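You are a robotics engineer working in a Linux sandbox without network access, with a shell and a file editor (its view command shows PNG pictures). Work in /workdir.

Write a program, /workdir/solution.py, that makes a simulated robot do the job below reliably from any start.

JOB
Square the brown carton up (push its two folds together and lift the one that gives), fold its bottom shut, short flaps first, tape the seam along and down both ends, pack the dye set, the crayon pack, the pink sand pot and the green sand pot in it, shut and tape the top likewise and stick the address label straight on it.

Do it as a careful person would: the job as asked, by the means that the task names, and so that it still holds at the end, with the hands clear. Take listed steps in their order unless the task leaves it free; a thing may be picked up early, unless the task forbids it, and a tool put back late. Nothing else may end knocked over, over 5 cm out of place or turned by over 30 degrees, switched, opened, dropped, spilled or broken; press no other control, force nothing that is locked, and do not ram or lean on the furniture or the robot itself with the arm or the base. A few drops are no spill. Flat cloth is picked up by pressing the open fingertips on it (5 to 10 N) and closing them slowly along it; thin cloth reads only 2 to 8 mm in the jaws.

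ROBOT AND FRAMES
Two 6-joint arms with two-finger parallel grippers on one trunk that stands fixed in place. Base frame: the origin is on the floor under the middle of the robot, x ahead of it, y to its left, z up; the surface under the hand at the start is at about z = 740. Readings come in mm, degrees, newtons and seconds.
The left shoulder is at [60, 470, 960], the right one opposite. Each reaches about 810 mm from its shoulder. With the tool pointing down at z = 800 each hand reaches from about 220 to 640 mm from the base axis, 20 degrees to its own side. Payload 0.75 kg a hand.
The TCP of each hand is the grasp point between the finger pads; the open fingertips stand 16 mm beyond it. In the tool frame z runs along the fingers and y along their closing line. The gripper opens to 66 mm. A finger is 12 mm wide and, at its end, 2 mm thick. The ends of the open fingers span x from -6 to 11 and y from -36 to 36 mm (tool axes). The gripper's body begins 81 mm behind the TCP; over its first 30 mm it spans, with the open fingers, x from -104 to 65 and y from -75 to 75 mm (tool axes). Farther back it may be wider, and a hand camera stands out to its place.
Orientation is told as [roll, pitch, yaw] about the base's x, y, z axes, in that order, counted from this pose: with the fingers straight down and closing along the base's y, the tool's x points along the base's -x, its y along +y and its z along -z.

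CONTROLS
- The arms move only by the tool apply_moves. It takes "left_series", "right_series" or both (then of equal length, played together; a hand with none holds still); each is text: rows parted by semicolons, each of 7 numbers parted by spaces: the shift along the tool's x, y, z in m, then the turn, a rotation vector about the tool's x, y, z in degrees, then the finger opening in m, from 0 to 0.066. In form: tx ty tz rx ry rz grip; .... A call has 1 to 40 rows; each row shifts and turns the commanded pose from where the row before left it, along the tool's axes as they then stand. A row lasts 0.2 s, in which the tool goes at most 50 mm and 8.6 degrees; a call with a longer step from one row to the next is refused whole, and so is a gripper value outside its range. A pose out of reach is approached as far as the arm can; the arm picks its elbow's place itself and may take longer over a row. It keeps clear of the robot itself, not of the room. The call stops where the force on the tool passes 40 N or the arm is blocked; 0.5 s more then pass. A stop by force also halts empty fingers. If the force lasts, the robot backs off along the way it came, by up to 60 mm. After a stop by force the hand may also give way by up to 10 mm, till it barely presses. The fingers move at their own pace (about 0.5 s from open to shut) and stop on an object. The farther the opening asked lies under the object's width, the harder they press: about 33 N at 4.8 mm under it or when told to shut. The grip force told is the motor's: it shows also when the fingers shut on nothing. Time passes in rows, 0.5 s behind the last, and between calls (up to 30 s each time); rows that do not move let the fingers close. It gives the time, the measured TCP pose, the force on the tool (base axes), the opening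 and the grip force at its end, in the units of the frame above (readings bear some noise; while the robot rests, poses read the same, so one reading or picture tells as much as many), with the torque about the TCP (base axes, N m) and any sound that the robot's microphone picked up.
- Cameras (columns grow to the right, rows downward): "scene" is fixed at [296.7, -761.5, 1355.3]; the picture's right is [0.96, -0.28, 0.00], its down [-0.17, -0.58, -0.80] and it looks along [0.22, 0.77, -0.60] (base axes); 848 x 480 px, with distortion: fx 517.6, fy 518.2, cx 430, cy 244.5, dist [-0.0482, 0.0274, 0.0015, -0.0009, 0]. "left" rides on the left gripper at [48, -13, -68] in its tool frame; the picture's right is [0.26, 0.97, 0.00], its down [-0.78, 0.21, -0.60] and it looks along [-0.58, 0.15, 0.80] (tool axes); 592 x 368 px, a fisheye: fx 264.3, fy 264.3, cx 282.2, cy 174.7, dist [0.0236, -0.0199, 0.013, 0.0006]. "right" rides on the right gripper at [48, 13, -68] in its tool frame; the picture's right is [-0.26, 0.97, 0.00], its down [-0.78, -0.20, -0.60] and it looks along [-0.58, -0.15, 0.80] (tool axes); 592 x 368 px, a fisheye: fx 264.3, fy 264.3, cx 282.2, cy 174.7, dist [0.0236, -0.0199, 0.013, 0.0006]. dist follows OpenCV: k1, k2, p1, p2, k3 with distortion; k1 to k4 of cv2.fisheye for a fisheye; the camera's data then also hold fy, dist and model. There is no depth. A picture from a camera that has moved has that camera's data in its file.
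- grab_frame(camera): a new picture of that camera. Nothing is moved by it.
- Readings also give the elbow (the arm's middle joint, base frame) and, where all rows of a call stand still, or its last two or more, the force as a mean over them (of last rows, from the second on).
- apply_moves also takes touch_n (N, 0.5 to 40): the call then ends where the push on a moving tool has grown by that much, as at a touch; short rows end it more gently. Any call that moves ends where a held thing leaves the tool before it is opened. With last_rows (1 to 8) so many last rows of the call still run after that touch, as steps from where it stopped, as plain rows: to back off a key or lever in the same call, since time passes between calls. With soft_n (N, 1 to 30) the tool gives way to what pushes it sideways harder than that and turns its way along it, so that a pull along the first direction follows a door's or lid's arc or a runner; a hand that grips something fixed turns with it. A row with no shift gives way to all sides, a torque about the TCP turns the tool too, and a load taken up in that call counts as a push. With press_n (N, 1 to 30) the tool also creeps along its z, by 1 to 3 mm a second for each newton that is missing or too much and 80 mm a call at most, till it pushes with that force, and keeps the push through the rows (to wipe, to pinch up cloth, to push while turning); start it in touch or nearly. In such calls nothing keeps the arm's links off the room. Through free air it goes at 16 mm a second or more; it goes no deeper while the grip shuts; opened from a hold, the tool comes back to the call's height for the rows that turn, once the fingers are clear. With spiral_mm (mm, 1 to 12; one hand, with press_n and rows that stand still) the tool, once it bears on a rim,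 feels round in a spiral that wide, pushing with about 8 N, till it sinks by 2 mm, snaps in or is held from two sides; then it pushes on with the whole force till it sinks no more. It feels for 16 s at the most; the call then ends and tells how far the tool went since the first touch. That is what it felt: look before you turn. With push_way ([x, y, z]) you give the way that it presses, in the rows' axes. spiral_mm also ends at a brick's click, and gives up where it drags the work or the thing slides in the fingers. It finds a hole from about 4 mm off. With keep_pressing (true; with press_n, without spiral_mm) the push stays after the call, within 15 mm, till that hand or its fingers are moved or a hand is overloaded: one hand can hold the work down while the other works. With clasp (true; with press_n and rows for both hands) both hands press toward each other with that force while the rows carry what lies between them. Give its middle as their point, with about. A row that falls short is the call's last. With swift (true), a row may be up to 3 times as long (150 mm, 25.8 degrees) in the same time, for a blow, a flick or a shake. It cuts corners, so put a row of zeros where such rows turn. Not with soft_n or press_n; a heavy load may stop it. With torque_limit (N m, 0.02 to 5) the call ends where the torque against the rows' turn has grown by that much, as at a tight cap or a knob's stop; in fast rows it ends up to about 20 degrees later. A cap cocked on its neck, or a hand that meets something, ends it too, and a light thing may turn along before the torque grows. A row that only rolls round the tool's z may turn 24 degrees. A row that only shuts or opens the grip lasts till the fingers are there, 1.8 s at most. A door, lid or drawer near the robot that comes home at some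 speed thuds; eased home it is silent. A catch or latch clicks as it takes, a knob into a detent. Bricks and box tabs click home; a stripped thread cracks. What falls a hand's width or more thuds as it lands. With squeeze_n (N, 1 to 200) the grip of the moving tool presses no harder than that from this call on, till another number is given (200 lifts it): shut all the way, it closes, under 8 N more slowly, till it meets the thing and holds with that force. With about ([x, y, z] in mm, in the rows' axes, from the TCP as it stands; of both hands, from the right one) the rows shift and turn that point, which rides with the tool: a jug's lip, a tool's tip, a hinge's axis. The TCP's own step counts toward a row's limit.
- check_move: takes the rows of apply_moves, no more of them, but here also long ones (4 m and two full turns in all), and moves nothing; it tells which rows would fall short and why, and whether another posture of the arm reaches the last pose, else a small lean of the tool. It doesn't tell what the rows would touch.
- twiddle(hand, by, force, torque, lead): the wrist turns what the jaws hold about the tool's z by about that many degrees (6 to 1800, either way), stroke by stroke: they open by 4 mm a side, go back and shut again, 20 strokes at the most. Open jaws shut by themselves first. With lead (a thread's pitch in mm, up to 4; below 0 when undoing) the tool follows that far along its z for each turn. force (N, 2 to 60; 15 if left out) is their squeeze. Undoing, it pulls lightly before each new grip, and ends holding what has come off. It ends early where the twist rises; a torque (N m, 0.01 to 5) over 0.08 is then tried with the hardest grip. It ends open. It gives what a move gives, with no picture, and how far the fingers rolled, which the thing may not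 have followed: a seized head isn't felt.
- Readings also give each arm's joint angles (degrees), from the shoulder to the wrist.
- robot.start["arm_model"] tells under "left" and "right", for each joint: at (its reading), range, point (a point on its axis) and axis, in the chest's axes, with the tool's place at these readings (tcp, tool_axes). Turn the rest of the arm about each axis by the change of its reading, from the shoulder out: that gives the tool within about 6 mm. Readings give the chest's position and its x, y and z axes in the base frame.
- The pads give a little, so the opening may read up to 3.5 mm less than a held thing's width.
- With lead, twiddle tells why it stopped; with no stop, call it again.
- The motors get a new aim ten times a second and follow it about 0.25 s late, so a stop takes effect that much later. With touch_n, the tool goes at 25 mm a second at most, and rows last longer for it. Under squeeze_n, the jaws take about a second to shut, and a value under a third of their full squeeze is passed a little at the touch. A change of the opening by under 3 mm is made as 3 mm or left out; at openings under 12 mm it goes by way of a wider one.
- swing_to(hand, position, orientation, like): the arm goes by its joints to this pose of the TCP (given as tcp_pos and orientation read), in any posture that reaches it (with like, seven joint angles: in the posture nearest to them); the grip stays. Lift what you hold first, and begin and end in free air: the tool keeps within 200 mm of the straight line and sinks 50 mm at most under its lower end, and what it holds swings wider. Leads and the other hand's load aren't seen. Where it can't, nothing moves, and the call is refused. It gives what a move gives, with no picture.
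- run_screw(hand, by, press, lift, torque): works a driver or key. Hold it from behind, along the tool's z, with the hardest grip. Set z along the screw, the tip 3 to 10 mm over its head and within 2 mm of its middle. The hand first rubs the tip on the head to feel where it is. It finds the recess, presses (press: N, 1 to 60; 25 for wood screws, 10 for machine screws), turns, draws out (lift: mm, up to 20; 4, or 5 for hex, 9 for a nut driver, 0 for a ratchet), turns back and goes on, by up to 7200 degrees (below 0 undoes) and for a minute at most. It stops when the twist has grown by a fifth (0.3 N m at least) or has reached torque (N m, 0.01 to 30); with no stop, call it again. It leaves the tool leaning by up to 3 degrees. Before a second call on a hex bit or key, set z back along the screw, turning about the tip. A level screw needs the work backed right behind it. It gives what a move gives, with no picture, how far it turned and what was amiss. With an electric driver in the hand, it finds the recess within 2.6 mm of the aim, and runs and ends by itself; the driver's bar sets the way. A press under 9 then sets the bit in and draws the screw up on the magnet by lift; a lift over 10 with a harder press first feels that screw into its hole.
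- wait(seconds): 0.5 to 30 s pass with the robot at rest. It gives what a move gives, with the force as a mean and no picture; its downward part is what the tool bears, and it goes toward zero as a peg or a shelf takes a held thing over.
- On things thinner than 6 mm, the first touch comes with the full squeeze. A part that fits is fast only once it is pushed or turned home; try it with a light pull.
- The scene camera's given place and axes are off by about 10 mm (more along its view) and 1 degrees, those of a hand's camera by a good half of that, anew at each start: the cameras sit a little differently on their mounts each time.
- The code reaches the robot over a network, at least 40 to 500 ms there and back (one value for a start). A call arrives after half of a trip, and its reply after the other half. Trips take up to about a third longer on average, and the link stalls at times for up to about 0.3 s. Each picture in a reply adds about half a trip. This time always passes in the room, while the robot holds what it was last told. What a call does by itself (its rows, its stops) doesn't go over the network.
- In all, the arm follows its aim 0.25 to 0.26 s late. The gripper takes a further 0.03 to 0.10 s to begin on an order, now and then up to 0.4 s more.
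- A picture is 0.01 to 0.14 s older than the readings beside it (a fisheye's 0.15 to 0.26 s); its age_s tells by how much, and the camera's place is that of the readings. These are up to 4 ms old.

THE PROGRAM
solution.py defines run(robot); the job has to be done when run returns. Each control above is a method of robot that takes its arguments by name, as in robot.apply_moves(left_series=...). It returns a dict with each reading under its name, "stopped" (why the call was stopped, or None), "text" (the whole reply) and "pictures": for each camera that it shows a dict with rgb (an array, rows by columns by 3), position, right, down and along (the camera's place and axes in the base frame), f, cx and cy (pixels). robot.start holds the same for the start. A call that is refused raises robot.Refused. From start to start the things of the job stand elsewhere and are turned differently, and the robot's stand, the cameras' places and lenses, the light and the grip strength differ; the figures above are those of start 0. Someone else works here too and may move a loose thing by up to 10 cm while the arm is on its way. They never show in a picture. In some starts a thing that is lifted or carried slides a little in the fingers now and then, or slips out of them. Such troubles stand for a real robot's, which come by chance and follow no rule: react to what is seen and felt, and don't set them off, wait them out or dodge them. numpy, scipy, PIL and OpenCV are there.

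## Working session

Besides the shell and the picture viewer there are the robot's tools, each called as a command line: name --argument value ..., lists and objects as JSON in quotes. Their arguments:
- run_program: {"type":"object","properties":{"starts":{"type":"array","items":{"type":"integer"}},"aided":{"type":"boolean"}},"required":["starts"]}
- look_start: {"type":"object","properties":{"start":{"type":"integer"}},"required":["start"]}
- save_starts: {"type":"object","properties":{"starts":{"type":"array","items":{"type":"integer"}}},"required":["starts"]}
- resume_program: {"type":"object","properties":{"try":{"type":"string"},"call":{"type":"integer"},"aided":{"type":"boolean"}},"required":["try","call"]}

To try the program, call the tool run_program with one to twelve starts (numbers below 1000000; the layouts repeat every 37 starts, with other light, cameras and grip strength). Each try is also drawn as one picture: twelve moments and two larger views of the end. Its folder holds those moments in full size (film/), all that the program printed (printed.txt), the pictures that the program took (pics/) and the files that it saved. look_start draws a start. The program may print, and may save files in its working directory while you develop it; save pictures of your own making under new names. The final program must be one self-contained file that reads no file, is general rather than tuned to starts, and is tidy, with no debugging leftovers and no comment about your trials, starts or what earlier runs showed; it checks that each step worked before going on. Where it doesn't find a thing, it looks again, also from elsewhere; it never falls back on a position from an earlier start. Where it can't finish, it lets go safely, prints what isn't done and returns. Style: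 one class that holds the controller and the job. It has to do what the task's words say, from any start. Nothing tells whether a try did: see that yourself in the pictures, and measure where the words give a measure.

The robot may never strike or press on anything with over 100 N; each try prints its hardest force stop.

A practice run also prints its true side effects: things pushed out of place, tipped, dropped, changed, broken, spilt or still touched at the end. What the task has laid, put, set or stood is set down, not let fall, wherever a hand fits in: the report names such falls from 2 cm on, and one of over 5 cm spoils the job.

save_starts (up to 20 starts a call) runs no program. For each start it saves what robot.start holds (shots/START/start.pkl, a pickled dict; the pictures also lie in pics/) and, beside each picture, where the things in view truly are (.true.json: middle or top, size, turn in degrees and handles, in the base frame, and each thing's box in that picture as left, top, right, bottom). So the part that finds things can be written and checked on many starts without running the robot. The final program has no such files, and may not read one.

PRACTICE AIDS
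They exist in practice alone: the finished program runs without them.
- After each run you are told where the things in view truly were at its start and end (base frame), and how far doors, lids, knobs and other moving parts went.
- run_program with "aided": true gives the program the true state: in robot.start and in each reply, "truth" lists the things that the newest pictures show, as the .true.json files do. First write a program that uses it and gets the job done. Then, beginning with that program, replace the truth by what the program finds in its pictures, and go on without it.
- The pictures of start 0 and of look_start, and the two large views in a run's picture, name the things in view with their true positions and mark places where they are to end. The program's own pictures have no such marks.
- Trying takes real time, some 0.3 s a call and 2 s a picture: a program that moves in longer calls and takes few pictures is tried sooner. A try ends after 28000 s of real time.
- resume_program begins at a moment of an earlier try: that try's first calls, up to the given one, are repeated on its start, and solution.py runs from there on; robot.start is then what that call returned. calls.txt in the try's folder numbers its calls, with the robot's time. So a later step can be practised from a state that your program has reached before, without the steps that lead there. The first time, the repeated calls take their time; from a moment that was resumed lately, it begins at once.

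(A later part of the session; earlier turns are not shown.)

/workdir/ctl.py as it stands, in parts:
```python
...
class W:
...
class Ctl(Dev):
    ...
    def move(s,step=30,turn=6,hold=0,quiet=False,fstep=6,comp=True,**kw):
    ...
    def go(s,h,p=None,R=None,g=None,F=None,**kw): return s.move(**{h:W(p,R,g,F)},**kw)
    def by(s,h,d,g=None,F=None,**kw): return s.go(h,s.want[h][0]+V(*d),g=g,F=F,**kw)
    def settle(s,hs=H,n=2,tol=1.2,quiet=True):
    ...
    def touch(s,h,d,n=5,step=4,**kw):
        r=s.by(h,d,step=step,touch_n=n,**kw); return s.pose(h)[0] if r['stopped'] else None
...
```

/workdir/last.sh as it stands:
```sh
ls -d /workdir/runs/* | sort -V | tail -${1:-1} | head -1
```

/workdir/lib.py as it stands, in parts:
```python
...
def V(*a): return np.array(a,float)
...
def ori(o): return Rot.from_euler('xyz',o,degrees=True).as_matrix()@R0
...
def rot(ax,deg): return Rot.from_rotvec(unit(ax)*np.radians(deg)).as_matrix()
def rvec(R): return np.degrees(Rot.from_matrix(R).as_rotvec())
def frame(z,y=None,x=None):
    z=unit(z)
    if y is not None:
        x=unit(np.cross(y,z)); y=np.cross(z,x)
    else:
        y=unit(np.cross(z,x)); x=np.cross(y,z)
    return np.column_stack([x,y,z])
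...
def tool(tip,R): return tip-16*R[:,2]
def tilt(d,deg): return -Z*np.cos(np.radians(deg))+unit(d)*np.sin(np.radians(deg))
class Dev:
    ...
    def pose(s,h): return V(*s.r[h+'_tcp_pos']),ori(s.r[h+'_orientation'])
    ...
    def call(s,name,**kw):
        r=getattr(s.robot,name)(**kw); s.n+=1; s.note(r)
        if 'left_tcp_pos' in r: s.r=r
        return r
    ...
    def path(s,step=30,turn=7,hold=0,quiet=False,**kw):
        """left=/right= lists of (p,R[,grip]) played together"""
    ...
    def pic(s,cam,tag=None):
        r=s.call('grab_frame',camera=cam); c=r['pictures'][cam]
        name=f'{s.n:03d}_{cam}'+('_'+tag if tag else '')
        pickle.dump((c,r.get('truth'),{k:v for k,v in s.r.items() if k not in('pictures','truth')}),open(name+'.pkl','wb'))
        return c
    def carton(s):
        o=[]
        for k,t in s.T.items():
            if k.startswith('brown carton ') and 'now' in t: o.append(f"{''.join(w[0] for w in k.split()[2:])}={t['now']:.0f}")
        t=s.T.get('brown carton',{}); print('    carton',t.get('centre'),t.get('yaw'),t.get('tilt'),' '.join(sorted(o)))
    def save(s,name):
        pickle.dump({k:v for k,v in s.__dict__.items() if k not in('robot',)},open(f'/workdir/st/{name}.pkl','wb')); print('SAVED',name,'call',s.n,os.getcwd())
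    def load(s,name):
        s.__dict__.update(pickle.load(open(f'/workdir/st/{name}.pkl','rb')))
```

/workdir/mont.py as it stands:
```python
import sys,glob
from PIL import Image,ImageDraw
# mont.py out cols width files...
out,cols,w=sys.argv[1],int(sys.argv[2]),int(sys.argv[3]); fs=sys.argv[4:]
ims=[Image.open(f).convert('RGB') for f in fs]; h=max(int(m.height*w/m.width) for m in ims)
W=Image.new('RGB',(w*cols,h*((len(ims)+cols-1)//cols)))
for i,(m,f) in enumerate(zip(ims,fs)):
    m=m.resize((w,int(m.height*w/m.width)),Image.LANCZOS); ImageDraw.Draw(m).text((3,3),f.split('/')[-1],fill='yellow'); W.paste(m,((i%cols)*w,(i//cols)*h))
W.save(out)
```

run_program --starts '[9]' --aided true

```text
start 9: the program ran to its end; ended at 28 s after 17 calls; force stops 0; side effects: party gun is still touched; picture: runs/015_start9/film.png
truly, at the start (base frame, mm): brown carton middle [437.0, -64.0, 742.0], turned -93.0 degrees; dye set middle [321.0, 134.0, 756.0], turned 102.0 degrees; brown carton inside top [395.0, -62.0, 818.0], turned -93.0 degrees; crayon pack middle [460.0, 193.0, 751.0], turned 107.0 degrees; sand pot middle [335.0, 304.0, 759.0], turned -78.0 degrees; sand pot middle [422.0, 339.0, 759.0], turned -13.0 degrees; address label middle [611.0, 151.0, 815.0], turned -103.0 degrees; brown carton left bottom flap middle [356.0, -25.0, 748.0], turned to 0.0 degrees (shut 90.0, open 0.0); brown carton front bottom flap middle [351.0, -60.0, 742.0], turned to 0.0 degrees (shut 90.0, open 0.0); brown carton left wall middle [439.0, -29.0, 748.0], turned to 2.0 degrees (shut 90.0, open 0.0); brown carton back bottom flap middle [343.0, -209.0, 751.0], turned to 0.0 degrees (shut 90.0, open 0.0); brown carton left top flap middle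 [521.0, -33.0, 748.0], turned to 0.0 degrees (shut 90.0, open 0.0); brown carton back wall middle [429.0, -214.0, 751.0], turned to 178.0 degrees (shut 90.0, open 0.0); brown carton front top flap middle [523.0, -69.0, 742.0], turned to 0.0 degrees (shut 90.0, open 0.0); brown carton right bottom flap middle [345.0, -245.0, 744.0], turned to -0.0 degrees (shut 90.0, open 0.0); brown carton right wall middle [427.0, -249.0, 744.0], turned to 2.0 degrees (shut 90.0, open 0.0)
truly, at the end (base frame, mm): brown carton middle [430.0, -35.0, 742.0], turned -92.0 degrees; dye set middle [321.0, 134.0, 756.0], turned 102.0 degrees; crayon pack middle [460.0, 193.0, 751.0], turned 107.0 degrees; sand pot middle [335.0, 304.0, 759.0], turned -78.0 degrees; sand pot middle [422.0, 339.0, 759.0], turned -13.0 degrees; address label middle [611.0, 151.0, 815.0], turned -103.0 degrees; red tape gun middle [360.0, -160.0, 973.0], turned 42.0 degrees; brown carton left top flap middle [513.0, -4.0, 748.0], turned to 0.0 degrees (shut 90.0, open 0.0); brown carton left wall middle [431.0, 0.0, 748.0], turned to 2.0 degrees (shut 90.0, open 0.0); brown carton front top flap middle [516.0, -39.0, 742.0], turned to 0.0 degrees (shut 90.0, open 0.0); brown carton left bottom flap middle [349.0, 4.0, 748.0], turned to 0.0 degrees (shut 90.0, open 0.0); brown carton front bottom flap middle [343.0, -31.0, 742.0], turned to 0.0 degrees (shut 90.0, open 0.0); brown carton back wall middle [423.0, -185.0, 751.0], turned to 178.0 degrees (shut 90.0, open 0.0); brown carton back top flap middle [509.0, -189.0, 751.0], turned to 0.0 degrees (shut 90.0, open 0.0); brown carton right top flap middle [504.0, -223.0, 744.0], turned to -0.0 degrees (shut 90.0, open 0.0); brown carton right wall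 middle [421.0, -220.0, 744.0], turned to 2.0 degrees (shut 90.0, open 0.0)
truly, parts that move: brown carton left bottom flap turns from 90 (shut) to 0 (open) degrees: 0 at the start, 0 to 0 on the way, 0 at the end; brown carton front bottom flap turns from 90 (shut) to 0 (open) degrees: 0 at the start, 0 to 0 on the way, 0 at the end; brown carton left wall turns from 90 (shut) to 0 (open) degrees: 2 at the start, 2 to 2 on the way, 2 at the end; brown carton back bottom flap turns from 90 (shut) to 0 (open) degrees: 0 at the start, 0 to 0 on the way, 0 at the end; brown carton left top flap turns from 90 (shut) to 0 (open) degrees: 0 at the start, 0 to 0 on the way, 0 at the end; brown carton back wall turns from 90 (shut) to 0 (open) degrees: 178 at the start, 178 to 178 on the way, 178 at the end; brown carton front top flap turns from 90 (shut) to 0 (open) degrees: 0 at the start, 0 to 0 on the way, 0 at the end; brown carton right bottom flap turns from 90 (shut) to 0 (open) degrees: -0 at the start, -0 to -0 on the way, -0 at the end
```

```bash
cd /workdir; bash lg | cut -c1-220; d=$(bash last.sh); ls $d/pics/*png; python3 mont.py v/a.png 3 640 $(ls $d/pics/*png | tail -n +4)
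```

```text
   gun [444.0, -496.0, 769.0] 10.0 0 [307.0, 125.0, 58.0] [[355.0, -529.0, 769.0]]
[7|11]  r p=[ 392.9 -519.9  766.9] e=[0.1 2.4 0.9] eo=[-0.2  0.1  0.3] F=[ 0.1 -0.5  3.3] g=65.9/0.0  
[8|12]  r p=[ 393.3 -519.6  766.1] e=[0.5 2.7 0.1] eo=[-0.1 -0.1  0.3] F=[-1.6  0.9  3.5] g=21.9/22.6  
   gun [444.0, -494.0, 769.0] 9.0 0 [307.0, 125.0, 58.0] [[354.0, -525.0, 769.0]]
[9|13]  r p=[ 391.1 -520.   778.8] e=[-1.7  2.3 -2.2] eo=[0.  0.3 0.3] F=[ 4.  -1.3 -8.2] g=21.9/22.8  
   gun [442.0, -493.0, 777.0] 10.0 4 [307.0, 125.0, 58.0] [[353.0, -526.0, 784.0]]
[10|15]  r p=[ 388.5 -520.7  837.2] e=[-4.3  1.6 -3.8] eo=[-0.2  0.6  0.2] F=[ 0.2 -0.4 -7.8] g=21.9/22.9  
[11|17]  r p=[ 388.7 -521.   838. ] e=[-4.1  1.3 -3. ] eo=[-0.3  0.5  0.2] F=[ 1.5  0.  -7.2] g=21.9/22.6  
   gun [440.0, -495.0, 819.0] 9.0 22 [307.0, 125.0, 58.0] [[357.0, -526.0, 853.0]]
SAVED gunup call 12 /workdir/runs/015_start9
[13|22]  r p=[ 320.1 -199.4  995.8] e=[-9.9  0.6 -4.2] eo=[-1.2  2.9  2.5] F=[ 0.5  0.4 -1.3] g=21.9/22.7  
   gun [361.0, -160.0, 974.0] 42.0 105 [307.0, 125.0, 58.0] [[291.0, -215.0, 1007.0]]
   gun [360.0, -160.0, 973.0] 42.0 106 [307.0, 125.0, 58.0] [[290.0, -215.0, 1006.0]]
SAVED gunair call 17 /workdir/runs/015_start9
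/workdir/runs/015_start9/pics/000_left.png
/workdir/runs/015_start9/pics/000_right.png
/workdir/runs/015_start9/pics/000_scene.png
/workdir/runs/015_start9/pics/002_right.png
/workdir/runs/015_start9/pics/007_right.png
/workdir/runs/015_start9/pics/014_right.png
/workdir/runs/015_start9/pics/017_right.png
/workdir/runs/015_start9/pics/020_left.png
/workdir/runs/015_start9/pics/021_scene.png
```

View /workdir/v/a.png

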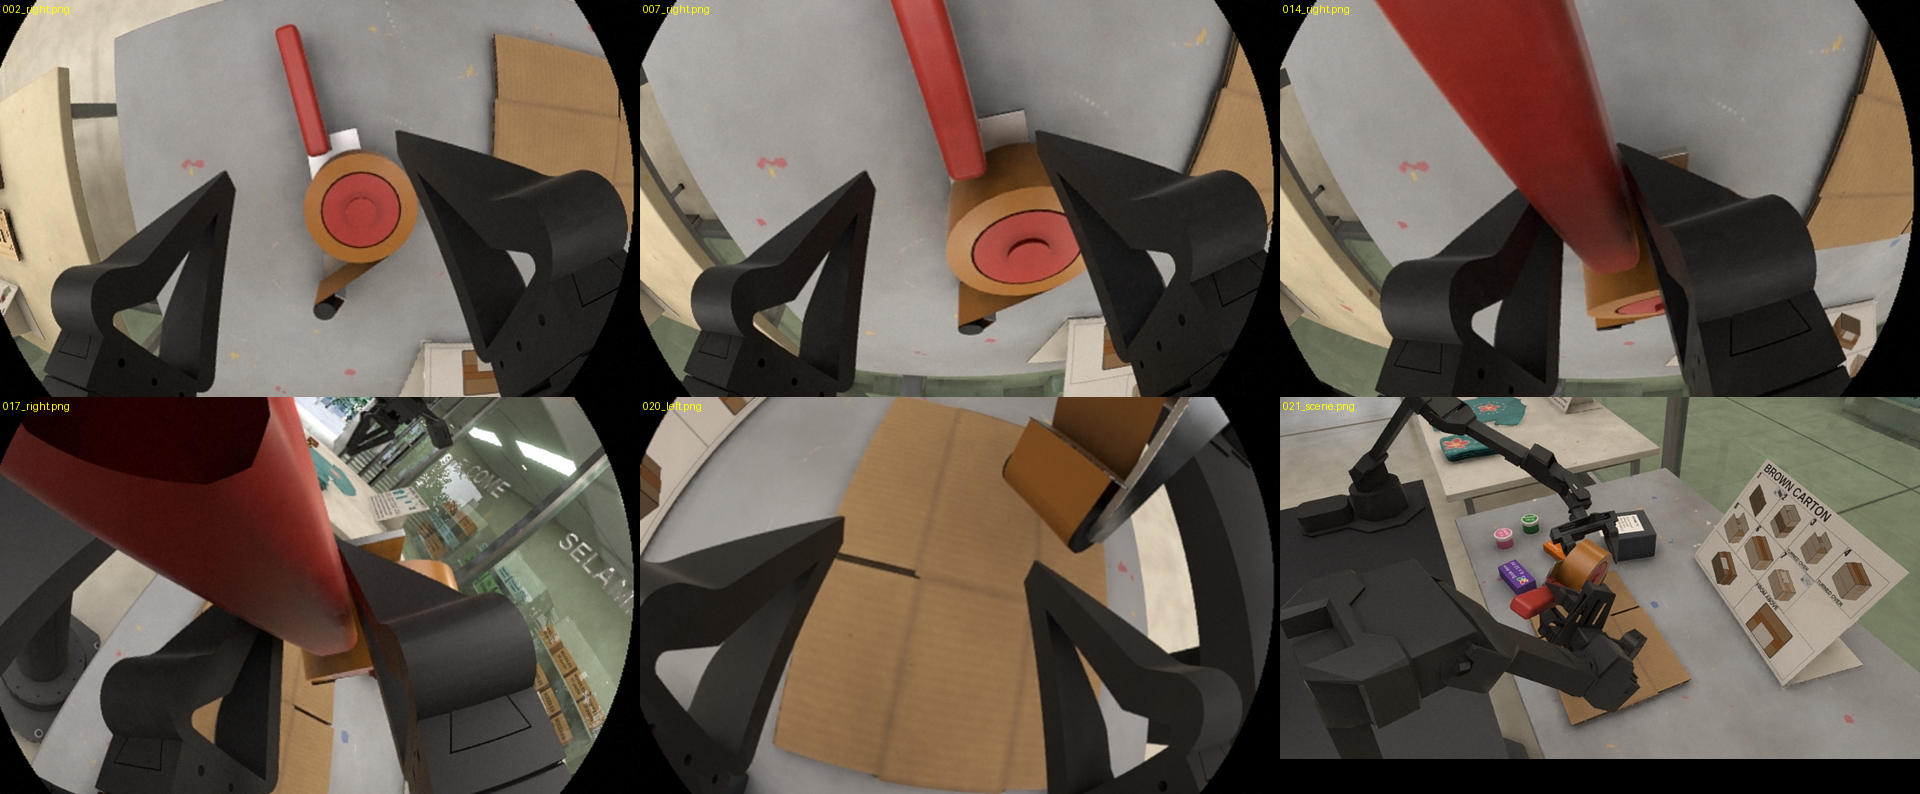

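```bash
cd /workdir
cat > solution.py <<'EOF'
import sys; sys.path.insert(0,'/workdir')
from ctl import *
def run(robot):
    s=Ctl(robot)
    def gun(): t=s.T['red tape gun']; print('   gun',t['centre'],t.get('yaw'),t.get('tilt'),t.get('handles'))
    R=ori([0,25,10]); s.go('right',V(420,-500,960),R,quiet=True); s.pic('right'); gun()
    for beta,ut in ((0,-48),(20,-40),(35,-36),(-20,-66)):
        t=s.T['red tape gun']; G=V(*t['centre']); u=rot(Z,t['yaw'])@X; v=np.cross(Z,u)
        print('== beta',beta)
        R=frame(tilt(u,beta),y=v); P=G+ut*u-17*v; P[2]=742+6*abs(np.sin(np.radians(beta))); P=tool(P,R)
        s.go('right',P-70*R[:,2],R,g=50,quiet=True); s.settle('right')
        s.go('right',P,step=15); s.go('right',g=0); gun()
        s.by('right',10*Z,F=4*Z,step=5,quiet=True); gun()
        s.by('right',20*Z,step=5,quiet=True); gun()
        s.call('wait',seconds=2); gun()
        s.by('right',20*Z,step=5); gun()
        s.pic('right')
        s.by('right',-48*Z,F=0*Z,step=8,quiet=True); s.go('right',g=50,quiet=True); s.by('right',-70*R[:,2],quiet=True); gun()
EOF
```

```text
(no output)
```

run_program --starts '[9]' --aided true

```text
start 9: the program ran to its end; ended at 83 s after 51 calls; force stops 0; side effects: none; picture: runs/016_start9/film.png
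truly, at the start (base frame, mm): brown carton middle [437.0, -64.0, 742.0], turned -93.0 degrees; dye set middle [321.0, 134.0, 756.0], turned 102.0 degrees; brown carton inside top [395.0, -62.0, 818.0], turned -93.0 degrees; crayon pack middle [460.0, 193.0, 751.0], turned 107.0 degrees; sand pot middle [335.0, 304.0, 759.0], turned -78.0 degrees; sand pot middle [422.0, 339.0, 759.0], turned -13.0 degrees; address label middle [611.0, 151.0, 815.0], turned -103.0 degrees; brown carton left bottom flap middle [356.0, -25.0, 748.0], turned to 0.0 degrees (shut 90.0, open 0.0); brown carton front bottom flap middle [351.0, -60.0, 742.0], turned to 0.0 degrees (shut 90.0, open 0.0); brown carton left wall middle [439.0, -29.0, 748.0], turned to 2.0 degrees (shut 90.0, open 0.0); brown carton back bottom flap middle [343.0, -209.0, 751.0], turned to 0.0 degrees (shut 90.0, open 0.0); brown carton left top flap middle [521.0, -33.0, 748.0], turned to 0.0 degrees (shut 90.0, open 0.0); brown carton back wall middle [429.0, -214.0, 751.0], turned to 178.0 degrees (shut 90.0, open 0.0); brown carton front top flap middle [523.0, -69.0, 742.0], turned to 0.0 degrees (shut 90.0, open 0.0); brown carton right bottom flap middle [345.0, -245.0, 744.0], turned to -0.0 degrees (shut 90.0, open 0.0); brown carton right wall middle [427.0, -249.0, 744.0], turned to 2.0 degrees (shut 90.0, open 0.0)
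truly, at the end (base frame, mm): brown carton middle [437.0, -64.0, 742.0], turned -93.0 degrees; dye set middle [321.0, 134.0, 756.0], turned 102.0 degrees; brown carton inside top [395.0, -62.0, 818.0], turned -93.0 degrees; crayon pack middle [460.0, 193.0, 751.0], turned 107.0 degrees; sand pot middle [335.0, 304.0, 759.0], turned -78.0 degrees; sand pot middle [422.0, 339.0, 759.0], turned -13.0 degrees; address label middle [611.0, 151.0, 815.0], turned -103.0 degrees; red tape gun middle [439.0, -477.0, 769.0], turned 12.0 degrees; brown carton right wall middle [427.0, -249.0, 744.0], turned to 2.0 degrees (shut 90.0, open 0.0); brown carton right bottom flap middle [345.0, -245.0, 744.0], turned to -0.0 degrees (shut 90.0, open 0.0); brown carton back wall middle [429.0, -214.0, 751.0], turned to 178.0 degrees (shut 90.0, open 0.0); brown carton back bottom flap middle [343.0, -209.0, 751.0], turned to 0.0 degrees (shut 90.0, open 0.0); brown carton back top flap middle [515.0, -218.0, 751.0], turned to 0.0 degrees (shut 90.0, open 0.0); brown carton left bottom flap middle [356.0, -25.0, 748.0], turned to 0.0 degrees (shut 90.0, open 0.0); brown carton left wall middle [439.0, -29.0, 748.0], turned to 2.0 degrees (shut 90.0, open 0.0); label feeder middle [637.0, 145.0, 777.0], turned -103.0 degrees
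truly, parts that move: brown carton left bottom flap turns from 90 (shut) to 0 (open) degrees: 0 at the start, 0 to 0 on the way, 0 at the end; brown carton front bottom flap turns from 90 (shut) to 0 (open) degrees: 0 at the start, 0 to 0 on the way, 0 at the end; brown carton left wall turns from 90 (shut) to 0 (open) degrees: 2 at the start, 2 to 2 on the way, 2 at the end; brown carton back bottom flap turns from 90 (shut) to 0 (open) degrees: 0 at the start, 0 to 0 on the way, 0 at the end; brown carton left top flap turns from 90 (shut) to 0 (open) degrees: 0 at the start, 0 to 0 on the way, 0 at the end; brown carton back wall turns from 90 (shut) to 0 (open) degrees: 178 at the start, 178 to 178 on the way, 178 at the end; brown carton front top flap turns from 90 (shut) to 0 (open) degrees: 0 at the start, 0 to 0 on the way, 0 at the end; brown carton right bottom flap turns from 90 (shut) to 0 (open) degrees: -0 at the start, -0 to -0 on the way, -0 at the end
```

```bash
cd /workdir; bash lg | cut -c1-220
```

```text
   gun [444.0, -496.0, 769.0] 10.0 0 [[355.0, -529.0, 769.0]]
== beta 0
[5|9]  r p=[ 399.2 -518.1  758.5] e=[-0.5  3.   0.5] eo=[ 0.  -0.2  0.2] F=[0.7 0.3 2.3] g=50.0/0.0  
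[6|10]  r p=[ 398.9 -518.2  757.7] e=[-0.8  2.9 -0.3] eo=[ 0.2 -0.4 -0.3] F=[-2.9 -0.8  4.1] g=20.0/23.1  
   gun [443.0, -492.0, 769.0] 10.0 0 [[354.0, -525.0, 769.0]]
   gun [442.0, -491.0, 775.0] 10.0 3 [[353.0, -525.0, 779.0]]
   gun [443.0, -491.0, 790.0] 10.0 9 [[355.0, -524.0, 806.0]]
   gun [443.0, -491.0, 791.0] 10.0 10 [[356.0, -524.0, 807.0]]
[10|17]  r p=[ 397.4 -518.3  805.9] e=[-2.3  2.8 -2.1] eo=[0.1 0.  0.7] F=[ 1.4  0.4 -7.5] g=20.0/23.3  
   gun [444.0, -491.0, 805.0] 10.0 16 [[358.0, -524.0, 830.0]]
   gun [441.0, -493.0, 769.0] 10.0 0 [[352.0, -527.0, 769.0]]
== beta 20
[17|28]  r p=[ 399.7 -513.4  759.2] e=[0.5 4.2 0.1] eo=[ 0.3 -0.1  0.5] F=[-3.2 -0.3  2.3] g=49.7/0.1  
[18|29]  r p=[ 400.8 -513.9  759.1] e=[1.6 3.7 0. ] eo=[ 0.4 -0.2  0.1] F=[-2.9 -0.8  2.4] g=21.9/22.9  
   gun [442.0, -488.0, 769.0] 8.0 0 [[352.0, -518.0, 769.0]]
   gun [442.0, -487.0, 776.0] 9.0 3 [[353.0, -519.0, 781.0]]
   gun [444.0, -486.0, 792.0] 11.0 10 [[357.0, -521.0, 809.0]]
   gun [445.0, -486.0, 793.0] 11.0 10 [[358.0, -521.0, 810.0]]
[22|37]  r p=[ 398.7 -515.5  807.9] e=[-0.5  2.1 -1.2] eo=[0.2 0.1 0.1] F=[ 0.9  0.1 -9.3] g=21.9/22.8  
   gun [442.0, -487.0, 808.0] 11.0 13 [[357.0, -522.0, 830.0]]
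   gun [439.0, -485.0, 769.0] 10.0 0 [[350.0, -518.0, 769.0]]
== beta 35
[30|48]  r p=[ 397.  -508.1  760.2] e=[-0.5  1.5  1.7] eo=[0.2 0.1 0.2] F=[-17.4   2.8  22.3] g=48.9/0.1  
[31|49]  r p=[ 400.2 -517.2  760.3] e=[ 2.7 -7.6  1.8] eo=[ 0.2 -0.3 -1.4] F=[-10.1  -3.5  15.8] g=21.9/23.1  
   gun [440.0, -485.0, 769.0] 11.0 0 [[351.0, -519.0, 769.0]]
   gun [437.0, -474.0, 774.0] 13.0 1 [[349.0, -511.0, 775.0]]
   gun [437.0, -475.0, 795.0] 13.0 1 [[349.0, -512.0, 796.0]]
   gun [436.0, -475.0, 795.0] 13.0 1 [[349.0, -512.0, 797.0]]
[35|56]  r p=[ 396.9 -508.6  807.5] e=[-0.6  1.  -1. ] eo=[-0.1  0.3  0.4] F=[ 4.7 -2.4 -7.5] g=21.9/22.7  
   gun [437.0, -477.0, 815.0] 12.0 1 [[349.0, -514.0, 817.0]]
   gun [438.0, -474.0, 769.0] 13.0 0 [[350.0, -511.0, 769.0]]
== beta -20
[42|68]  r p=[ 383.7 -504.4  759.6] e=[ 0.9 -0.2  0.5] eo=[ 0.4  0.2 -0.1] F=[ 1.8 -0.1  1.8] g=50.0/0.2  
[43|70]  r p=[ 383.4 -504.5  758.6] e=[ 0.6 -0.3 -0.5] eo=[0.3 0.2 0.1] F=[-0.2  0.3  5.6] g=21.6/23.1  
   gun [438.0, -475.0, 769.0] 13.0 0 [[351.0, -513.0, 769.0]]
   gun [436.0, -476.0, 775.0] 13.0 2 [[349.0, -514.0, 779.0]]
   gun [438.0, -475.0, 788.0] 13.0 8 [[352.0, -513.0, 802.0]]
   gun [438.0, -475.0, 788.0] 13.0 9 [[352.0, -513.0, 803.0]]
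[47|77]  r p=[ 382.3 -505.   807.7] e=[-0.5 -0.8 -1.4] eo=[ 0.5  0.8 -0. ] F=[-0.6  0.4 -7.5] g=21.9/23.2  
   gun [438.0, -475.0, 800.0] 13.0 15 [[354.0, -512.0, 824.0]]
   gun [439.0, -477.0, 769.0] 12.0 0 [[351.0, -514.0, 769.0]]
```

```bash
cd /workdir
cat >> ctl.py <<'EOF'
    def gunpose(s):
        t=s.T['red tape gun']; G=V(*t['centre']); hd=V(*t['handles'][0])-G
        from scipy.optimize import least_squares
        R0_=s.pose('right')[1]@s.Rtg
        def f(x):
            R=Rot.from_rotvec(x).as_matrix()@R0_
            return np.r_[R@V(-93.4,-17,0)-hd,(np.degrees(np.arccos(R[2,2]))-t['tilt']),np.hypot(*R[:2,0])*((np.degrees(np.arctan2(R[1,0],R[0,0]))-t['yaw']+180)%360-180)]
        R=Rot.from_rotvec(least_squares(f,np.zeros(3)).x).as_matrix()@R0_
        return G,R
    def gunfix(s,tag=''):
        G,R=s.gunpose(); p,T=s.pose('right'); ro=G+R@V(141,-50,0)
        print('   gun',tag,'roller',ro,'in tool',T.T@(ro-p),'slip(u,v,w)',rvec(s.Rtg.T@T.T@R),'alpha %.0f'%np.degrees(np.arcsin(-R[2,0])),'w',np.round(R[:,2]*57.3))
        return T.T@(ro-p),T.T@R
def gunR(d,al):
    u=-(np.cos(np.radians(al))*d+np.sin(np.radians(al))*Z); w=np.cross(Z,d); return np.column_stack([u,np.cross(w,u),w])
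EOF
cat > solution.py <<'EOF'
import sys; sys.path.insert(0,'/workdir')
from ctl import *
def run(robot):
    s=Ctl(robot)
    R=ori([0,25,10]); s.go('right',V(420,-500,960),R,quiet=True); s.pic('right')
    t=s.T['red tape gun']; G=V(*t['centre']); u=rot(Z,t['yaw'])@X; v=np.cross(Z,u); Rg=np.column_stack([u,v,Z])
    beta,ut=28,-40
    R=frame(tilt(u,beta),y=v); P=G+ut*u-17*v; P[2]=746; P=tool(P,R)
    s.Rtg=frame(tilt(u,34),y=v).T@Rg
    s.go('right',P+70*Z,R,g=50,quiet=True); s.settle('right')
    s.go('right',P,step=15); s.go('right',g=0); s.gunfix()
    s.by('right',150*Z,F=4*Z,step=15); s.gunfix()
    ro,Rtg=s.gunfix()
    def at(P,al,d=-X,**k): R=gunR(d,al)@Rtg.T; return W(P-R@ro,R,**k)
    RL=frame(tilt(-Y,45),x=-Z)
    s.move(right=at(V(520,-220,850),50),left=W(tool(V(440,-70,780),RL),RL),step=20,turn=5); s.pic('left'); s.gunfix()
    s.touch('left',-40*Z); s.go('left',F=-10*Z)
    ro,Rtg=s.gunfix()
    s.move(right=at(V(520,-220,785),50),step=15); s.gunfix(); s.pic('left')
    s.save('gunair')
    for z in (772,764,756,748):
        s.move(right=at(V(520,-220,z),50),step=5); s.gunfix()
    s.pic('left')
    for x in (490,450,410):
        s.move(right=at(V(x,-220,748),50),step=8); s.gunfix(); s.carton()
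    s.pic('left'); s.pic('scene')
    print([t for t in s.r['truth'] if 'tape' in t['name']], list(s.T))
    s.save('gunlaid')
EOF
```

```text
(no output)
```

run_program --starts '[9]' --aided true

```text
start 9: the program ran to its end; ended at 38 s after 24 calls; force stops 0; side effects: party carton left is still touched; party gun is still touched; picture: runs/017_start9/film.png
truly, at the start (base frame, mm): brown carton middle [437.0, -64.0, 742.0], turned -93.0 degrees; dye set middle [321.0, 134.0, 756.0], turned 102.0 degrees; brown carton inside top [395.0, -62.0, 818.0], turned -93.0 degrees; crayon pack middle [460.0, 193.0, 751.0], turned 107.0 degrees; sand pot middle [335.0, 304.0, 759.0], turned -78.0 degrees; sand pot middle [422.0, 339.0, 759.0], turned -13.0 degrees; address label middle [611.0, 151.0, 815.0], turned -103.0 degrees; brown carton left bottom flap middle [356.0, -25.0, 748.0], turned to 0.0 degrees (shut 90.0, open 0.0); brown carton front bottom flap middle [351.0, -60.0, 742.0], turned to 0.0 degrees (shut 90.0, open 0.0); brown carton left wall middle [439.0, -29.0, 748.0], turned to 2.0 degrees (shut 90.0, open 0.0); brown carton back bottom flap middle [343.0, -209.0, 751.0], turned to 0.0 degrees (shut 90.0, open 0.0); brown carton left top flap middle [521.0, -33.0, 748.0], turned to 0.0 degrees (shut 90.0, open 0.0); brown carton back wall middle [429.0, -214.0, 751.0], turned to 178.0 degrees (shut 90.0, open 0.0); brown carton front top flap middle [523.0, -69.0, 742.0], turned to 0.0 degrees (shut 90.0, open 0.0); brown carton right bottom flap middle [345.0, -245.0, 744.0], turned to -0.0 degrees (shut 90.0, open 0.0); brown carton right wall middle [427.0, -249.0, 744.0], turned to 2.0 degrees (shut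 90.0, open 0.0)
truly, at the end (base frame, mm): dye set middle [321.0, 134.0, 756.0], turned 102.0 degrees; brown carton inside top [395.0, -63.0, 818.0], turned -93.0 degrees; crayon pack middle [460.0, 193.0, 751.0], turned 107.0 degrees; sand pot middle [335.0, 304.0, 759.0], turned -78.0 degrees; sand pot middle [422.0, 339.0, 759.0], turned -13.0 degrees; address label middle [611.0, 151.0, 815.0], turned -103.0 degrees; brown carton left wall middle [439.0, -30.0, 748.0], turned to 2.0 degrees (shut 90.0, open 0.0); red tape gun middle [350.0, -215.0, 900.0], turned 1.0 degrees; brown carton front bottom flap middle [351.0, -60.0, 742.0], turned to 0.0 degrees (shut 90.0, open 0.0); brown carton left bottom flap middle [357.0, -26.0, 748.0], turned to 0.0 degrees (shut 90.0, open 0.0); brown carton front top flap middle [524.0, -69.0, 742.0], turned to 0.0 degrees (shut 90.0, open 0.0); brown carton left top flap middle [522.0, -34.0, 748.0], turned to 0.0 degrees (shut 90.0, open 0.0); brown carton back wall middle [430.0, -215.0, 751.0], turned to 178.0 degrees (shut 90.0, open 0.0); brown carton back bottom flap middle [343.0, -210.0, 751.0], turned to 0.0 degrees (shut 90.0, open 0.0); brown carton back top flap middle [516.0, -219.0, 751.0], turned to 0.5 degrees (shut 90.0, open 0.0); brown carton right bottom flap middle [346.0, -245.0, 744.0], turned to -0.0 degrees (shut 90.0, open 0.0)
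truly, parts that move: brown carton left bottom flap turns from 90 (shut) to 0 (open) degrees: 0 at the start, 0 to 0 on the way, 0 at the end; brown carton front bottom flap turns from 90 (shut) to 0 (open) degrees: 0 at the start, 0 to 0 on the way, 0 at the end; brown carton left wall turns from 90 (shut) to 0 (open) degrees: 2 at the start, 2 to 2 on the way, 2 at the end; brown carton back bottom flap turns from 90 (shut) to 0 (open) degrees: 0 at the start, 0 to 0 on the way, 0 at the end; brown carton left top flap turns from 90 (shut) to 0 (open) degrees: 0 at the start, 0 to 0 on the way, 0 at the end; brown carton back wall turns from 90 (shut) to 0 (open) degrees: 178 at the start, 178 to 178 on the way, 178 at the end; brown carton front top flap turns from 90 (shut) to 0 (open) degrees: 0 at the start, 0 to 0 on the way, 0 at the end; brown carton right bottom flap turns from 90 (shut) to 0 (open) degrees: -0 at the start, -0 to -0 on the way, -0 at the end
```

```bash
cd /workdir; bash lg | cut -c1-250 | sed 's/bbf.*lw/lw/'; d=$(bash last.sh); python3 mont.py v/a.png 3 640 $(ls $d/pics/*png | tail -n +5)
```

```text
[6|11]  r p=[ 399.  -518.1  760. ] e=[-1.2  2.9 -0.1] eo=[0.7 0.4 0.7] F=[-9.6  2.8 12.2] g=49.4/0.0  
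[7|13]  r p=[ 400.6 -524.7  760. ] e=[ 0.4 -3.7 -0.1] eo=[ 0.8  0.2 -0.4] F=[-6.1 -1.   6.2] g=21.6/23.2  
   gun  roller [ 591.5 -519.7  769. ] in tool [-171.5  -26.9   80.2] slip(u,v,w) [-0.8 -6.1  0.4] alpha -0 w [-0.  0. 57.]
[8|16]  r p=[ 397.7 -527.6  908.2] e=[-2.5 -6.6 -1.9] eo=[-0.9  0.3 -0.5] F=[ 0.7 -0.5 -9.1] g=21.6/22.8  
   gun  roller [ 590.9 -528.8  895.2] in tool [-162.4  -32.9  100.2] slip(u,v,w) [ 1.8  0.5 -0.5] alpha 7 w [ 7.  0. 57.]
   gun  roller [ 590.9 -528.8  895.2] in tool [-162.4  -32.9  100.2] slip(u,v,w) [ 1.8  0.5 -0.5] alpha 7 w [ 7.  0. 57.]
[9|21]  l p=[440.1 -57.5 788.7] e=[ 0.1  1.2 -2.6] eo=[ 0.3  0.1 -0.1] F=[-5.2  5.8  3.2] g=65.9/0.1  
[9|21]  r p=[ 417.5 -213.9 1012.5] e=[-3.4 -4.5 -3.5] eo=[-1.3  1.8 -0.3] F=[ 0.7 -1.2 -1.7] g=21.6/23.1  
   gun  roller [ 506.5 -234.3  837.6] in tool [-167.   -40.6   97. ] slip(u,v,w) [-1.6 -1.4 -0.7] alpha 52 w [  1. -57.   5.]
[11|23]  l p=[442.5 -59.5 775.1] e=[ 2.5 -0.8 23.8] eo=[-0.1  0.7  0.6] F=[ 2.6 -4.5  1.1] g=65.9/0.1 stopped in row 6 (left hand): the force on the tool changed  
[12|24]  l p=[442.2 -58.7 774.7] e=[-0.3  0.8 -0.4] eo=[0.3 0.4 0.6] F=[ 5.7 -6.7  5.2] g=65.6/0.2  
   gun  roller [ 503.5 -233.9  834.9] in tool [-166.6  -40.4   97.3] slip(u,v,w) [-3.2 -0.9 -0.7] alpha 53 w [  2. -57.   5.]
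[13|26]  r p=[ 419.  -214.8  955.4] e=[-6.5 -1.9 -2.5] eo=[-0.5  2.9  0.1] F=[ 0.5  0.3 -0.9] g=21.6/23.0  
   gun  roller [ 500.4 -221.   775.8] in tool [-164.8  -45.1   98.6] slip(u,v,w) [-2.8 -0.6 -1.3] alpha 54 w [ -0. -57.  -0.]
SAVED gunair call 14 /workdir/runs/017_start9
[15|28]  r p=[ 419.2 -215.3  943.5] e=[-6.3 -2.4 -1.4] eo=[-0.5  2.3  0.3] F=[0.6 0.9 0.7] g=21.6/23.0  
   gun  roller [ 502.5 -221.   765.5] in tool [-164.2  -44.6   98.5] slip(u,v,w) [-2.6 -0.8 -1.1] alpha 53 w [  0. -57.   0.]
[16|29]  r p=[ 420.2 -213.8  940. ] e=[-5.3 -0.9  3.1] eo=[-0.4  0.4  1.1] F=[0.6 0.2 4.6] g=21.6/22.7  
   gun  roller [ 508.8 -218.2  764.9] in tool [-164.   -45.1   97.9] slip(u,v,w) [-2.7 -0.8 -1.3] alpha 51 w [  1. -57.  -0.]
[17|30]  r p=[ 420.6 -213.   934.6] e=[-4.9 -0.1  5.7] eo=[-0.4 -0.3  1.2] F=[ 0.4 -0.1  5.6] g=21.9/22.8  
   gun  roller [ 517.1 -217.1  764.7] in tool [-164.4  -38.1   98.4] slip(u,v,w) [-2.6 -0.9  1. ] alpha 48 w [  1. -57.  -0.]
[18|31]  r p=[ 420.2 -211.9  926.5] e=[-5.3  1.   5.6] eo=[-0.3 -0.6  1.8] F=[-0.5  0.3  5.9] g=22.1/22.8  
   gun  roller [ 528.5 -217.9  765.5] in tool [-166.5  -24.4   96.7] slip(u,v,w) [-3.4 -1.6  5.1] alpha 44 w [  1. -57.   1.]
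[20|33]  r p=[ 390.2 -211.5  927.8] e=[-5.3  1.4  6.9] eo=[-0.1  0.3  1.8] F=[ 4.8  0.7 -1.4] g=22.1/23.2  
   gun  roller [ 497.3 -214.5  765.9] in tool [-165.5  -23.    98.9] slip(u,v,w) [-2.9 -1.   5.5] alpha 44 w [  1. -57.   0.]
    carton [437.0, -64.0, 742.0] -93.0 0 lw=2 rbf=-0 rtf=-0 rw=2
[21|35]  r p=[ 350.7 -210.5  927.3] e=[-4.8  2.4  6.4] eo=[0.  0.1 1.8] F=[ 4.4  0.9 -1.8] g=22.1/22.8  
   gun  roller [ 457.3 -213.5  765.9] in tool [-165.   -23.8   98.2] slip(u,v,w) [-2.9 -1.1  5.2] alpha 44 w [  1. -57.   0.]
    carton [437.0, -64.0, 742.0] -93.0 0 lw=2 rbf=-0 rtf=-0 rw=2
[22|37]  r p=[ 310.7 -210.1  927.5] e=[-4.8  2.8  6.6] eo=[0.  0.3 1.9] F=[ 4.5  1.1 -3.7] g=22.1/22.6  
   gun  roller [ 417.3 -213.5  765.9] in tool [-165.5  -23.1   97.9] slip(u,v,w) [-3.  -1.2  5.5] alpha 44 w [  1. -57.   0.]
    carton [437.0, -64.0, 742.0] -93.0 0 lw=2 rbf=-0 rtf=-0 rw=2
[{'name': 'red tape gun', 'centre': [351.0, -215.0, 900.0], 'size': [307.0, 125.0, 58.0], 'yaw': 1.0, 'tilt': 90, 'foot_top_z': [748.0, 1052.0], 'handles': [[272.0, -217.0, 953.0]]}] ['brown carton', 'dye set', 'brown carton inside', 'crayon pack', '
SAVED gunlaid call 24 /workdir/runs/017_start9
```

View /workdir/v/a.png

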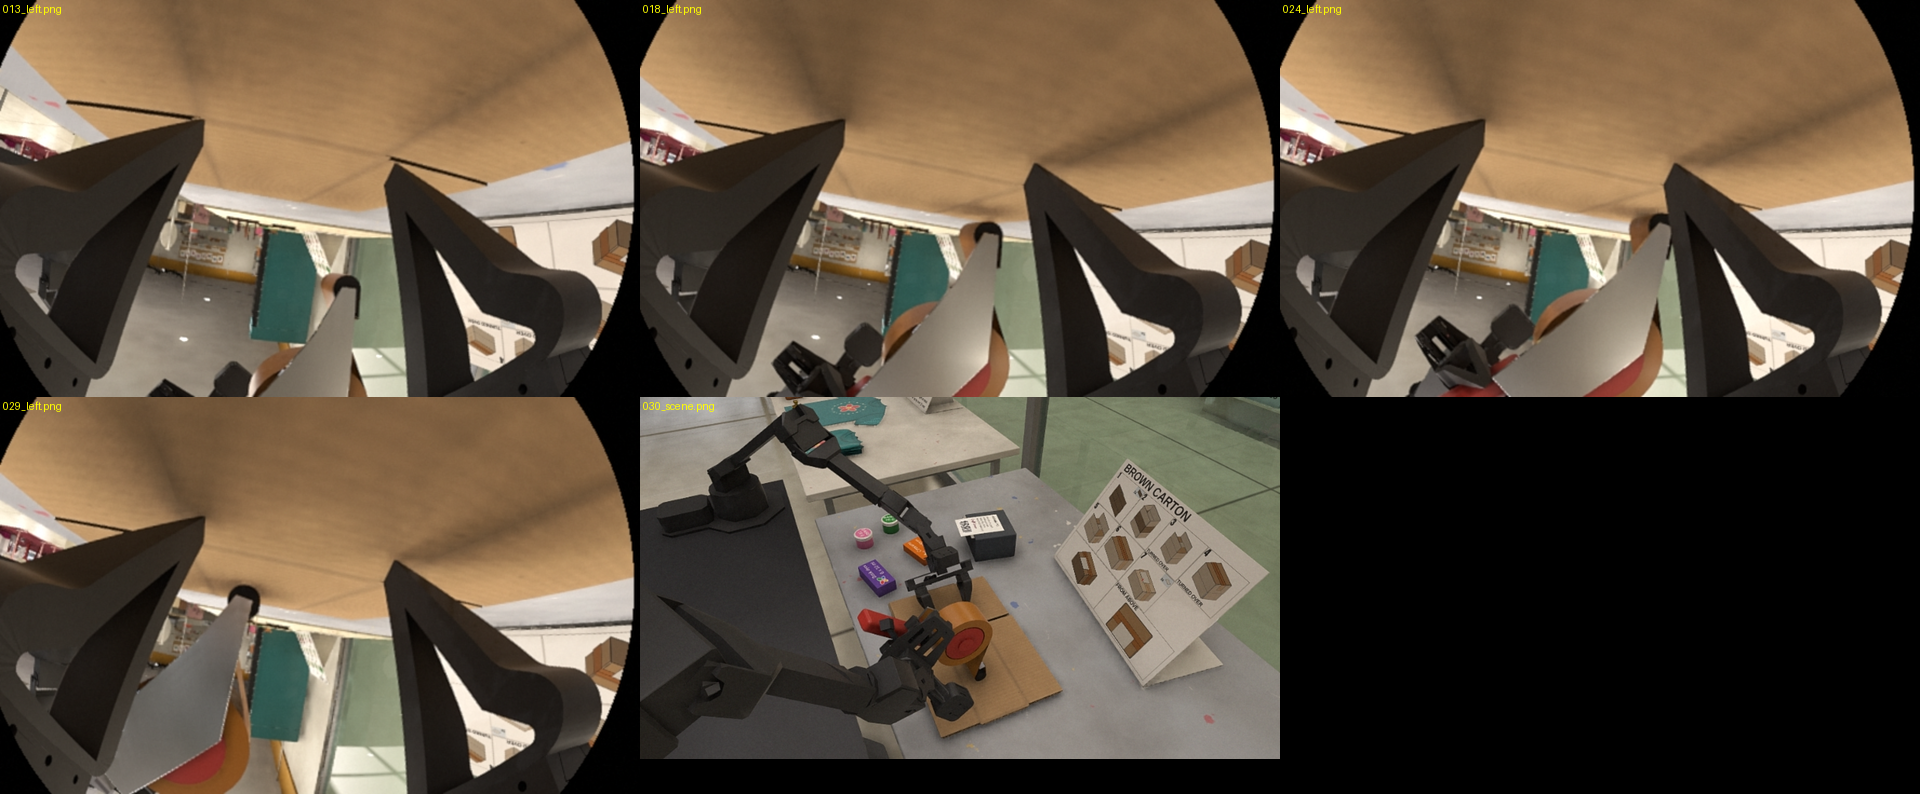

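```bash
cd /workdir; cat > solution.py <<'EOF'
import sys; sys.path.insert(0,'/workdir')
from ctl import *
def run(robot):
    s=Ctl(robot); s.load('gunlaid')
    ro,Rtg=s.gunfix()
    def at(P,al,d=-X,**k): R=gunR(d,al)@Rtg.T; return W(P-R@ro,R,**k)
    s.move(right=[at(V(420,-220,800),50),at(V(520,-220,800),75)],step=20); s.gunfix()
    s.move(right=at(V(520,-220,762),75),step=8); s.gunfix()
    for F in (4,8,12):
        s.go('right',F=-F*Z); s.gunfix()
    s.pic('left')
    for x in (500,470,430):
        s.move(right=at(V(x,-220,762),75),step=8); s.gunfix()
    s.pic('left'); s.pic('scene')
    s.save('gunlaid2')
EOF
```

```text
(no output)
```

resume_program --try "017_start9" --call 24 --aided true

```text
start 9: the program ran to its end; ended at 52 s after 11 calls; force stops 0; side effects: party carton left is still touched; party gun is still touched; picture: runs/018_start9/film.png
truly, at the start (base frame, mm): brown carton middle [437.0, -64.0, 742.0], turned -93.0 degrees; dye set middle [321.0, 134.0, 756.0], turned 102.0 degrees; brown carton inside top [395.0, -62.0, 818.0], turned -93.0 degrees; crayon pack middle [460.0, 193.0, 751.0], turned 107.0 degrees; sand pot middle [335.0, 304.0, 759.0], turned -78.0 degrees; sand pot middle [422.0, 339.0, 759.0], turned -13.0 degrees; address label middle [611.0, 151.0, 815.0], turned -103.0 degrees; brown carton left bottom flap middle [356.0, -25.0, 748.0], turned to 0.0 degrees (shut 90.0, open 0.0); brown carton front bottom flap middle [351.0, -60.0, 742.0], turned to 0.0 degrees (shut 90.0, open 0.0); brown carton left wall middle [439.0, -29.0, 748.0], turned to 2.0 degrees (shut 90.0, open 0.0); brown carton back bottom flap middle [343.0, -209.0, 751.0], turned to 0.0 degrees (shut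 90.0, open 0.0); brown carton left top flap middle [521.0, -33.0, 748.0], turned to 0.0 degrees (shut 90.0, open 0.0); brown carton back wall middle [429.0, -214.0, 751.0], turned to 178.0 degrees (shut 90.0, open 0.0); brown carton front top flap middle [523.0, -69.0, 742.0], turned to 0.0 degrees (shut 90.0, open 0.0); brown carton right bottom flap middle [345.0, -245.0, 744.0], turned to -0.0 degrees (shut 90.0, open 0.0); brown carton right wall middle [427.0, -249.0, 744.0], turned to 2.0 degrees (shut 90.0, open 0.0)
truly, at the end (base frame, mm): dye set middle [321.0, 134.0, 756.0], turned 102.0 degrees; brown carton inside top [395.0, -62.0, 818.0], turned -93.0 degrees; crayon pack middle [460.0, 193.0, 751.0], turned 107.0 degrees; sand pot middle [335.0, 304.0, 759.0], turned -78.0 degrees; sand pot middle [422.0, 339.0, 759.0], turned -13.0 degrees; address label middle [611.0, 151.0, 815.0], turned -103.0 degrees; brown carton left wall middle [439.0, -29.0, 748.0], turned to 2.0 degrees (shut 90.0, open 0.0); red tape gun middle [430.0, -256.0, 894.0], turned -81.0 degrees; brown carton front bottom flap middle [351.0, -60.0, 742.0], turned to 0.0 degrees (shut 90.0, open 0.0); brown carton left bottom flap middle [357.0, -25.0, 748.0], turned to 0.0 degrees (shut 90.0, open 0.0); brown carton front top flap middle [524.0, -69.0, 742.0], turned to 0.0 degrees (shut 90.0, open 0.0); brown carton left top flap middle [522.0, -34.0, 748.0], turned to 0.0 degrees (shut 90.0, open 0.0); brown carton back wall middle [429.0, -214.0, 751.0], turned to 178.0 degrees (shut 90.0, open 0.0); brown carton back bottom flap middle [343.0, -209.0, 751.0], turned to 0.0 degrees (shut 90.0, open 0.0); brown carton back top flap middle [515.0, -219.0, 751.0], turned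 to 0.5 degrees (shut 90.0, open 0.0); brown carton right wall middle [427.0, -249.0, 744.0], turned to 2.0 degrees (shut 90.0, open 0.0)
truly, parts that move: brown carton left bottom flap turns from 90 (shut) to 0 (open) degrees: 0 at the start, 0 to 0 on the way, 0 at the end; brown carton front bottom flap turns from 90 (shut) to 0 (open) degrees: 0 at the start, 0 to 0 on the way, 0 at the end; brown carton left wall turns from 90 (shut) to 0 (open) degrees: 2 at the start, 2 to 2 on the way, 2 at the end; brown carton back bottom flap turns from 90 (shut) to 0 (open) degrees: 0 at the start, 0 to 0 on the way, 0 at the end; brown carton left top flap turns from 90 (shut) to 0 (open) degrees: 0 at the start, 0 to 0 on the way, 0 at the end; brown carton back wall turns from 90 (shut) to 0 (open) degrees: 178 at the start, 178 to 178 on the way, 178 at the end; brown carton front top flap turns from 90 (shut) to 0 (open) degrees: 0 at the start, 0 to 0 on the way, 0 at the end; brown carton right bottom flap turns from 90 (shut) to 0 (open) degrees: -0 at the start, -0 to -0 on the way, -0 at the end
```

```bash
cd /workdir; bash lg | cut -c1-250 | sed 's/bbf.*lw/lw/'; d=$(bash last.sh); python3 mont.py v/a.png 3 640 $(ls $d/pics/*png | tail -n 3)
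```

```text
   gun  roller [ 415.5 -213.5  765.5] in tool [-164.7  -24.7   97.4] slip(u,v,w) [-3.  -1.2  5.1] alpha 45 w [  1. -57.   0.]
[25|41]  r p=[ 509.4 -226.   985.2] e=[ -2.6 -11.8  -7.5] eo=[-2.4  2.4 -1.6] F=[-7.1 -1.2 -4.3] g=21.6/22.7  
   gun  roller [ 499.6 -243.1  785.4] in tool [-171.8  -34.8   97.8] slip(u,v,w) [ 0.  -2.1  0.8] alpha 81 w [ -5. -57.   3.]
[26|43]  r p=[ 514.1 -221.3  965.1] e=[ 2.1 -7.1 10.4] eo=[-0.2  1.1 -2.2] F=[ 0.   0.5 12.2] g=21.6/22.5  
   gun  roller [ 503.5 -238.7  765.5] in tool [-175.1  -39.2   89.8] slip(u,v,w) [-1.3 -4.4 -0.4] alpha 81 w [ -4. -57.   3.]
[27|44]  r p=[ 514.2 -221.1  964.9] e=[ 2.2 -6.9 10.2] eo=[-0.1  1.  -2. ] F=[ 2.8  0.8 17.9] g=21.6/22.7  
   gun  roller [ 503.5 -238.7  765.5] in tool [-175.2  -39.5   89.2] slip(u,v,w) [-1.2 -4.6 -0.5] alpha 81 w [ -4. -57.   3.]
[28|45]  r p=[ 514.6 -220.8  964.5] e=[ 2.6 -6.6  9.8] eo=[-0.2  0.7 -1.9] F=[-1.   1.1 21.9] g=21.6/22.9  
   gun  roller [ 503.4 -237.9  765.5] in tool [-174.1  -41.1   89.6] slip(u,v,w) [-1.2 -4.5 -0.8] alpha 81 w [ -4. -57.   3.]
[29|46]  r p=[ 513.8 -220.   964.4] e=[ 1.8 -5.8  9.7] eo=[-0.5  0.6 -1.6] F=[ 1.1  1.2 24.8] g=21.6/23.2  
   gun  roller [ 503.6 -236.9  765.4] in tool [-173.5  -40.8   90.7] slip(u,v,w) [ 1.1 -4.5 -0.8] alpha 81 w [ -6. -57.   3.]
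[31|48]  r p=[ 490.6 -218.7  962.6] e=[-1.4 -4.5  7.9] eo=[-1.5 -1.  -0. ] F=[ 4.3  1.  18.8] g=21.9/22.8  
   gun  roller [ 501.1 -240.   765.3] in tool [-174.6  -25.9   91.4] slip(u,v,w) [-2.1 -3.9  3.8] alpha 75 w [ -1. -57.   4.]
[32|50]  r p=[ 453.8 -222.8  934. ] e=[ -8.2  -8.6 -20.7] eo=[-3.8  2.4  0.3] F=[ 7.6  1.3 -0.9] g=21.6/23.1  
   gun  roller [ 434.5 -329.7  771.8] in tool [-191.6  -36.7    6.8] slip(u,v,w) [ -5.2 -29.5  -1.3] alpha 58 w [ -0. -49.  30.]
[33|51]  r p=[ 413.5 -225.4  932. ] e=[ -8.5 -11.2 -22.7] eo=[-3.7  2.9  0.4] F=[ 5.7  0.7 -2.4] g=21.6/23.1  
   gun  roller [ 392.3 -334.8  772.6] in tool [-191.   -36.9    3. ] slip(u,v,w) [ -5.4 -30.5  -1.4] alpha 57 w [  0. -48.  31.]
SAVED gunlaid2 call 35 /workdir/runs/018_start9
```

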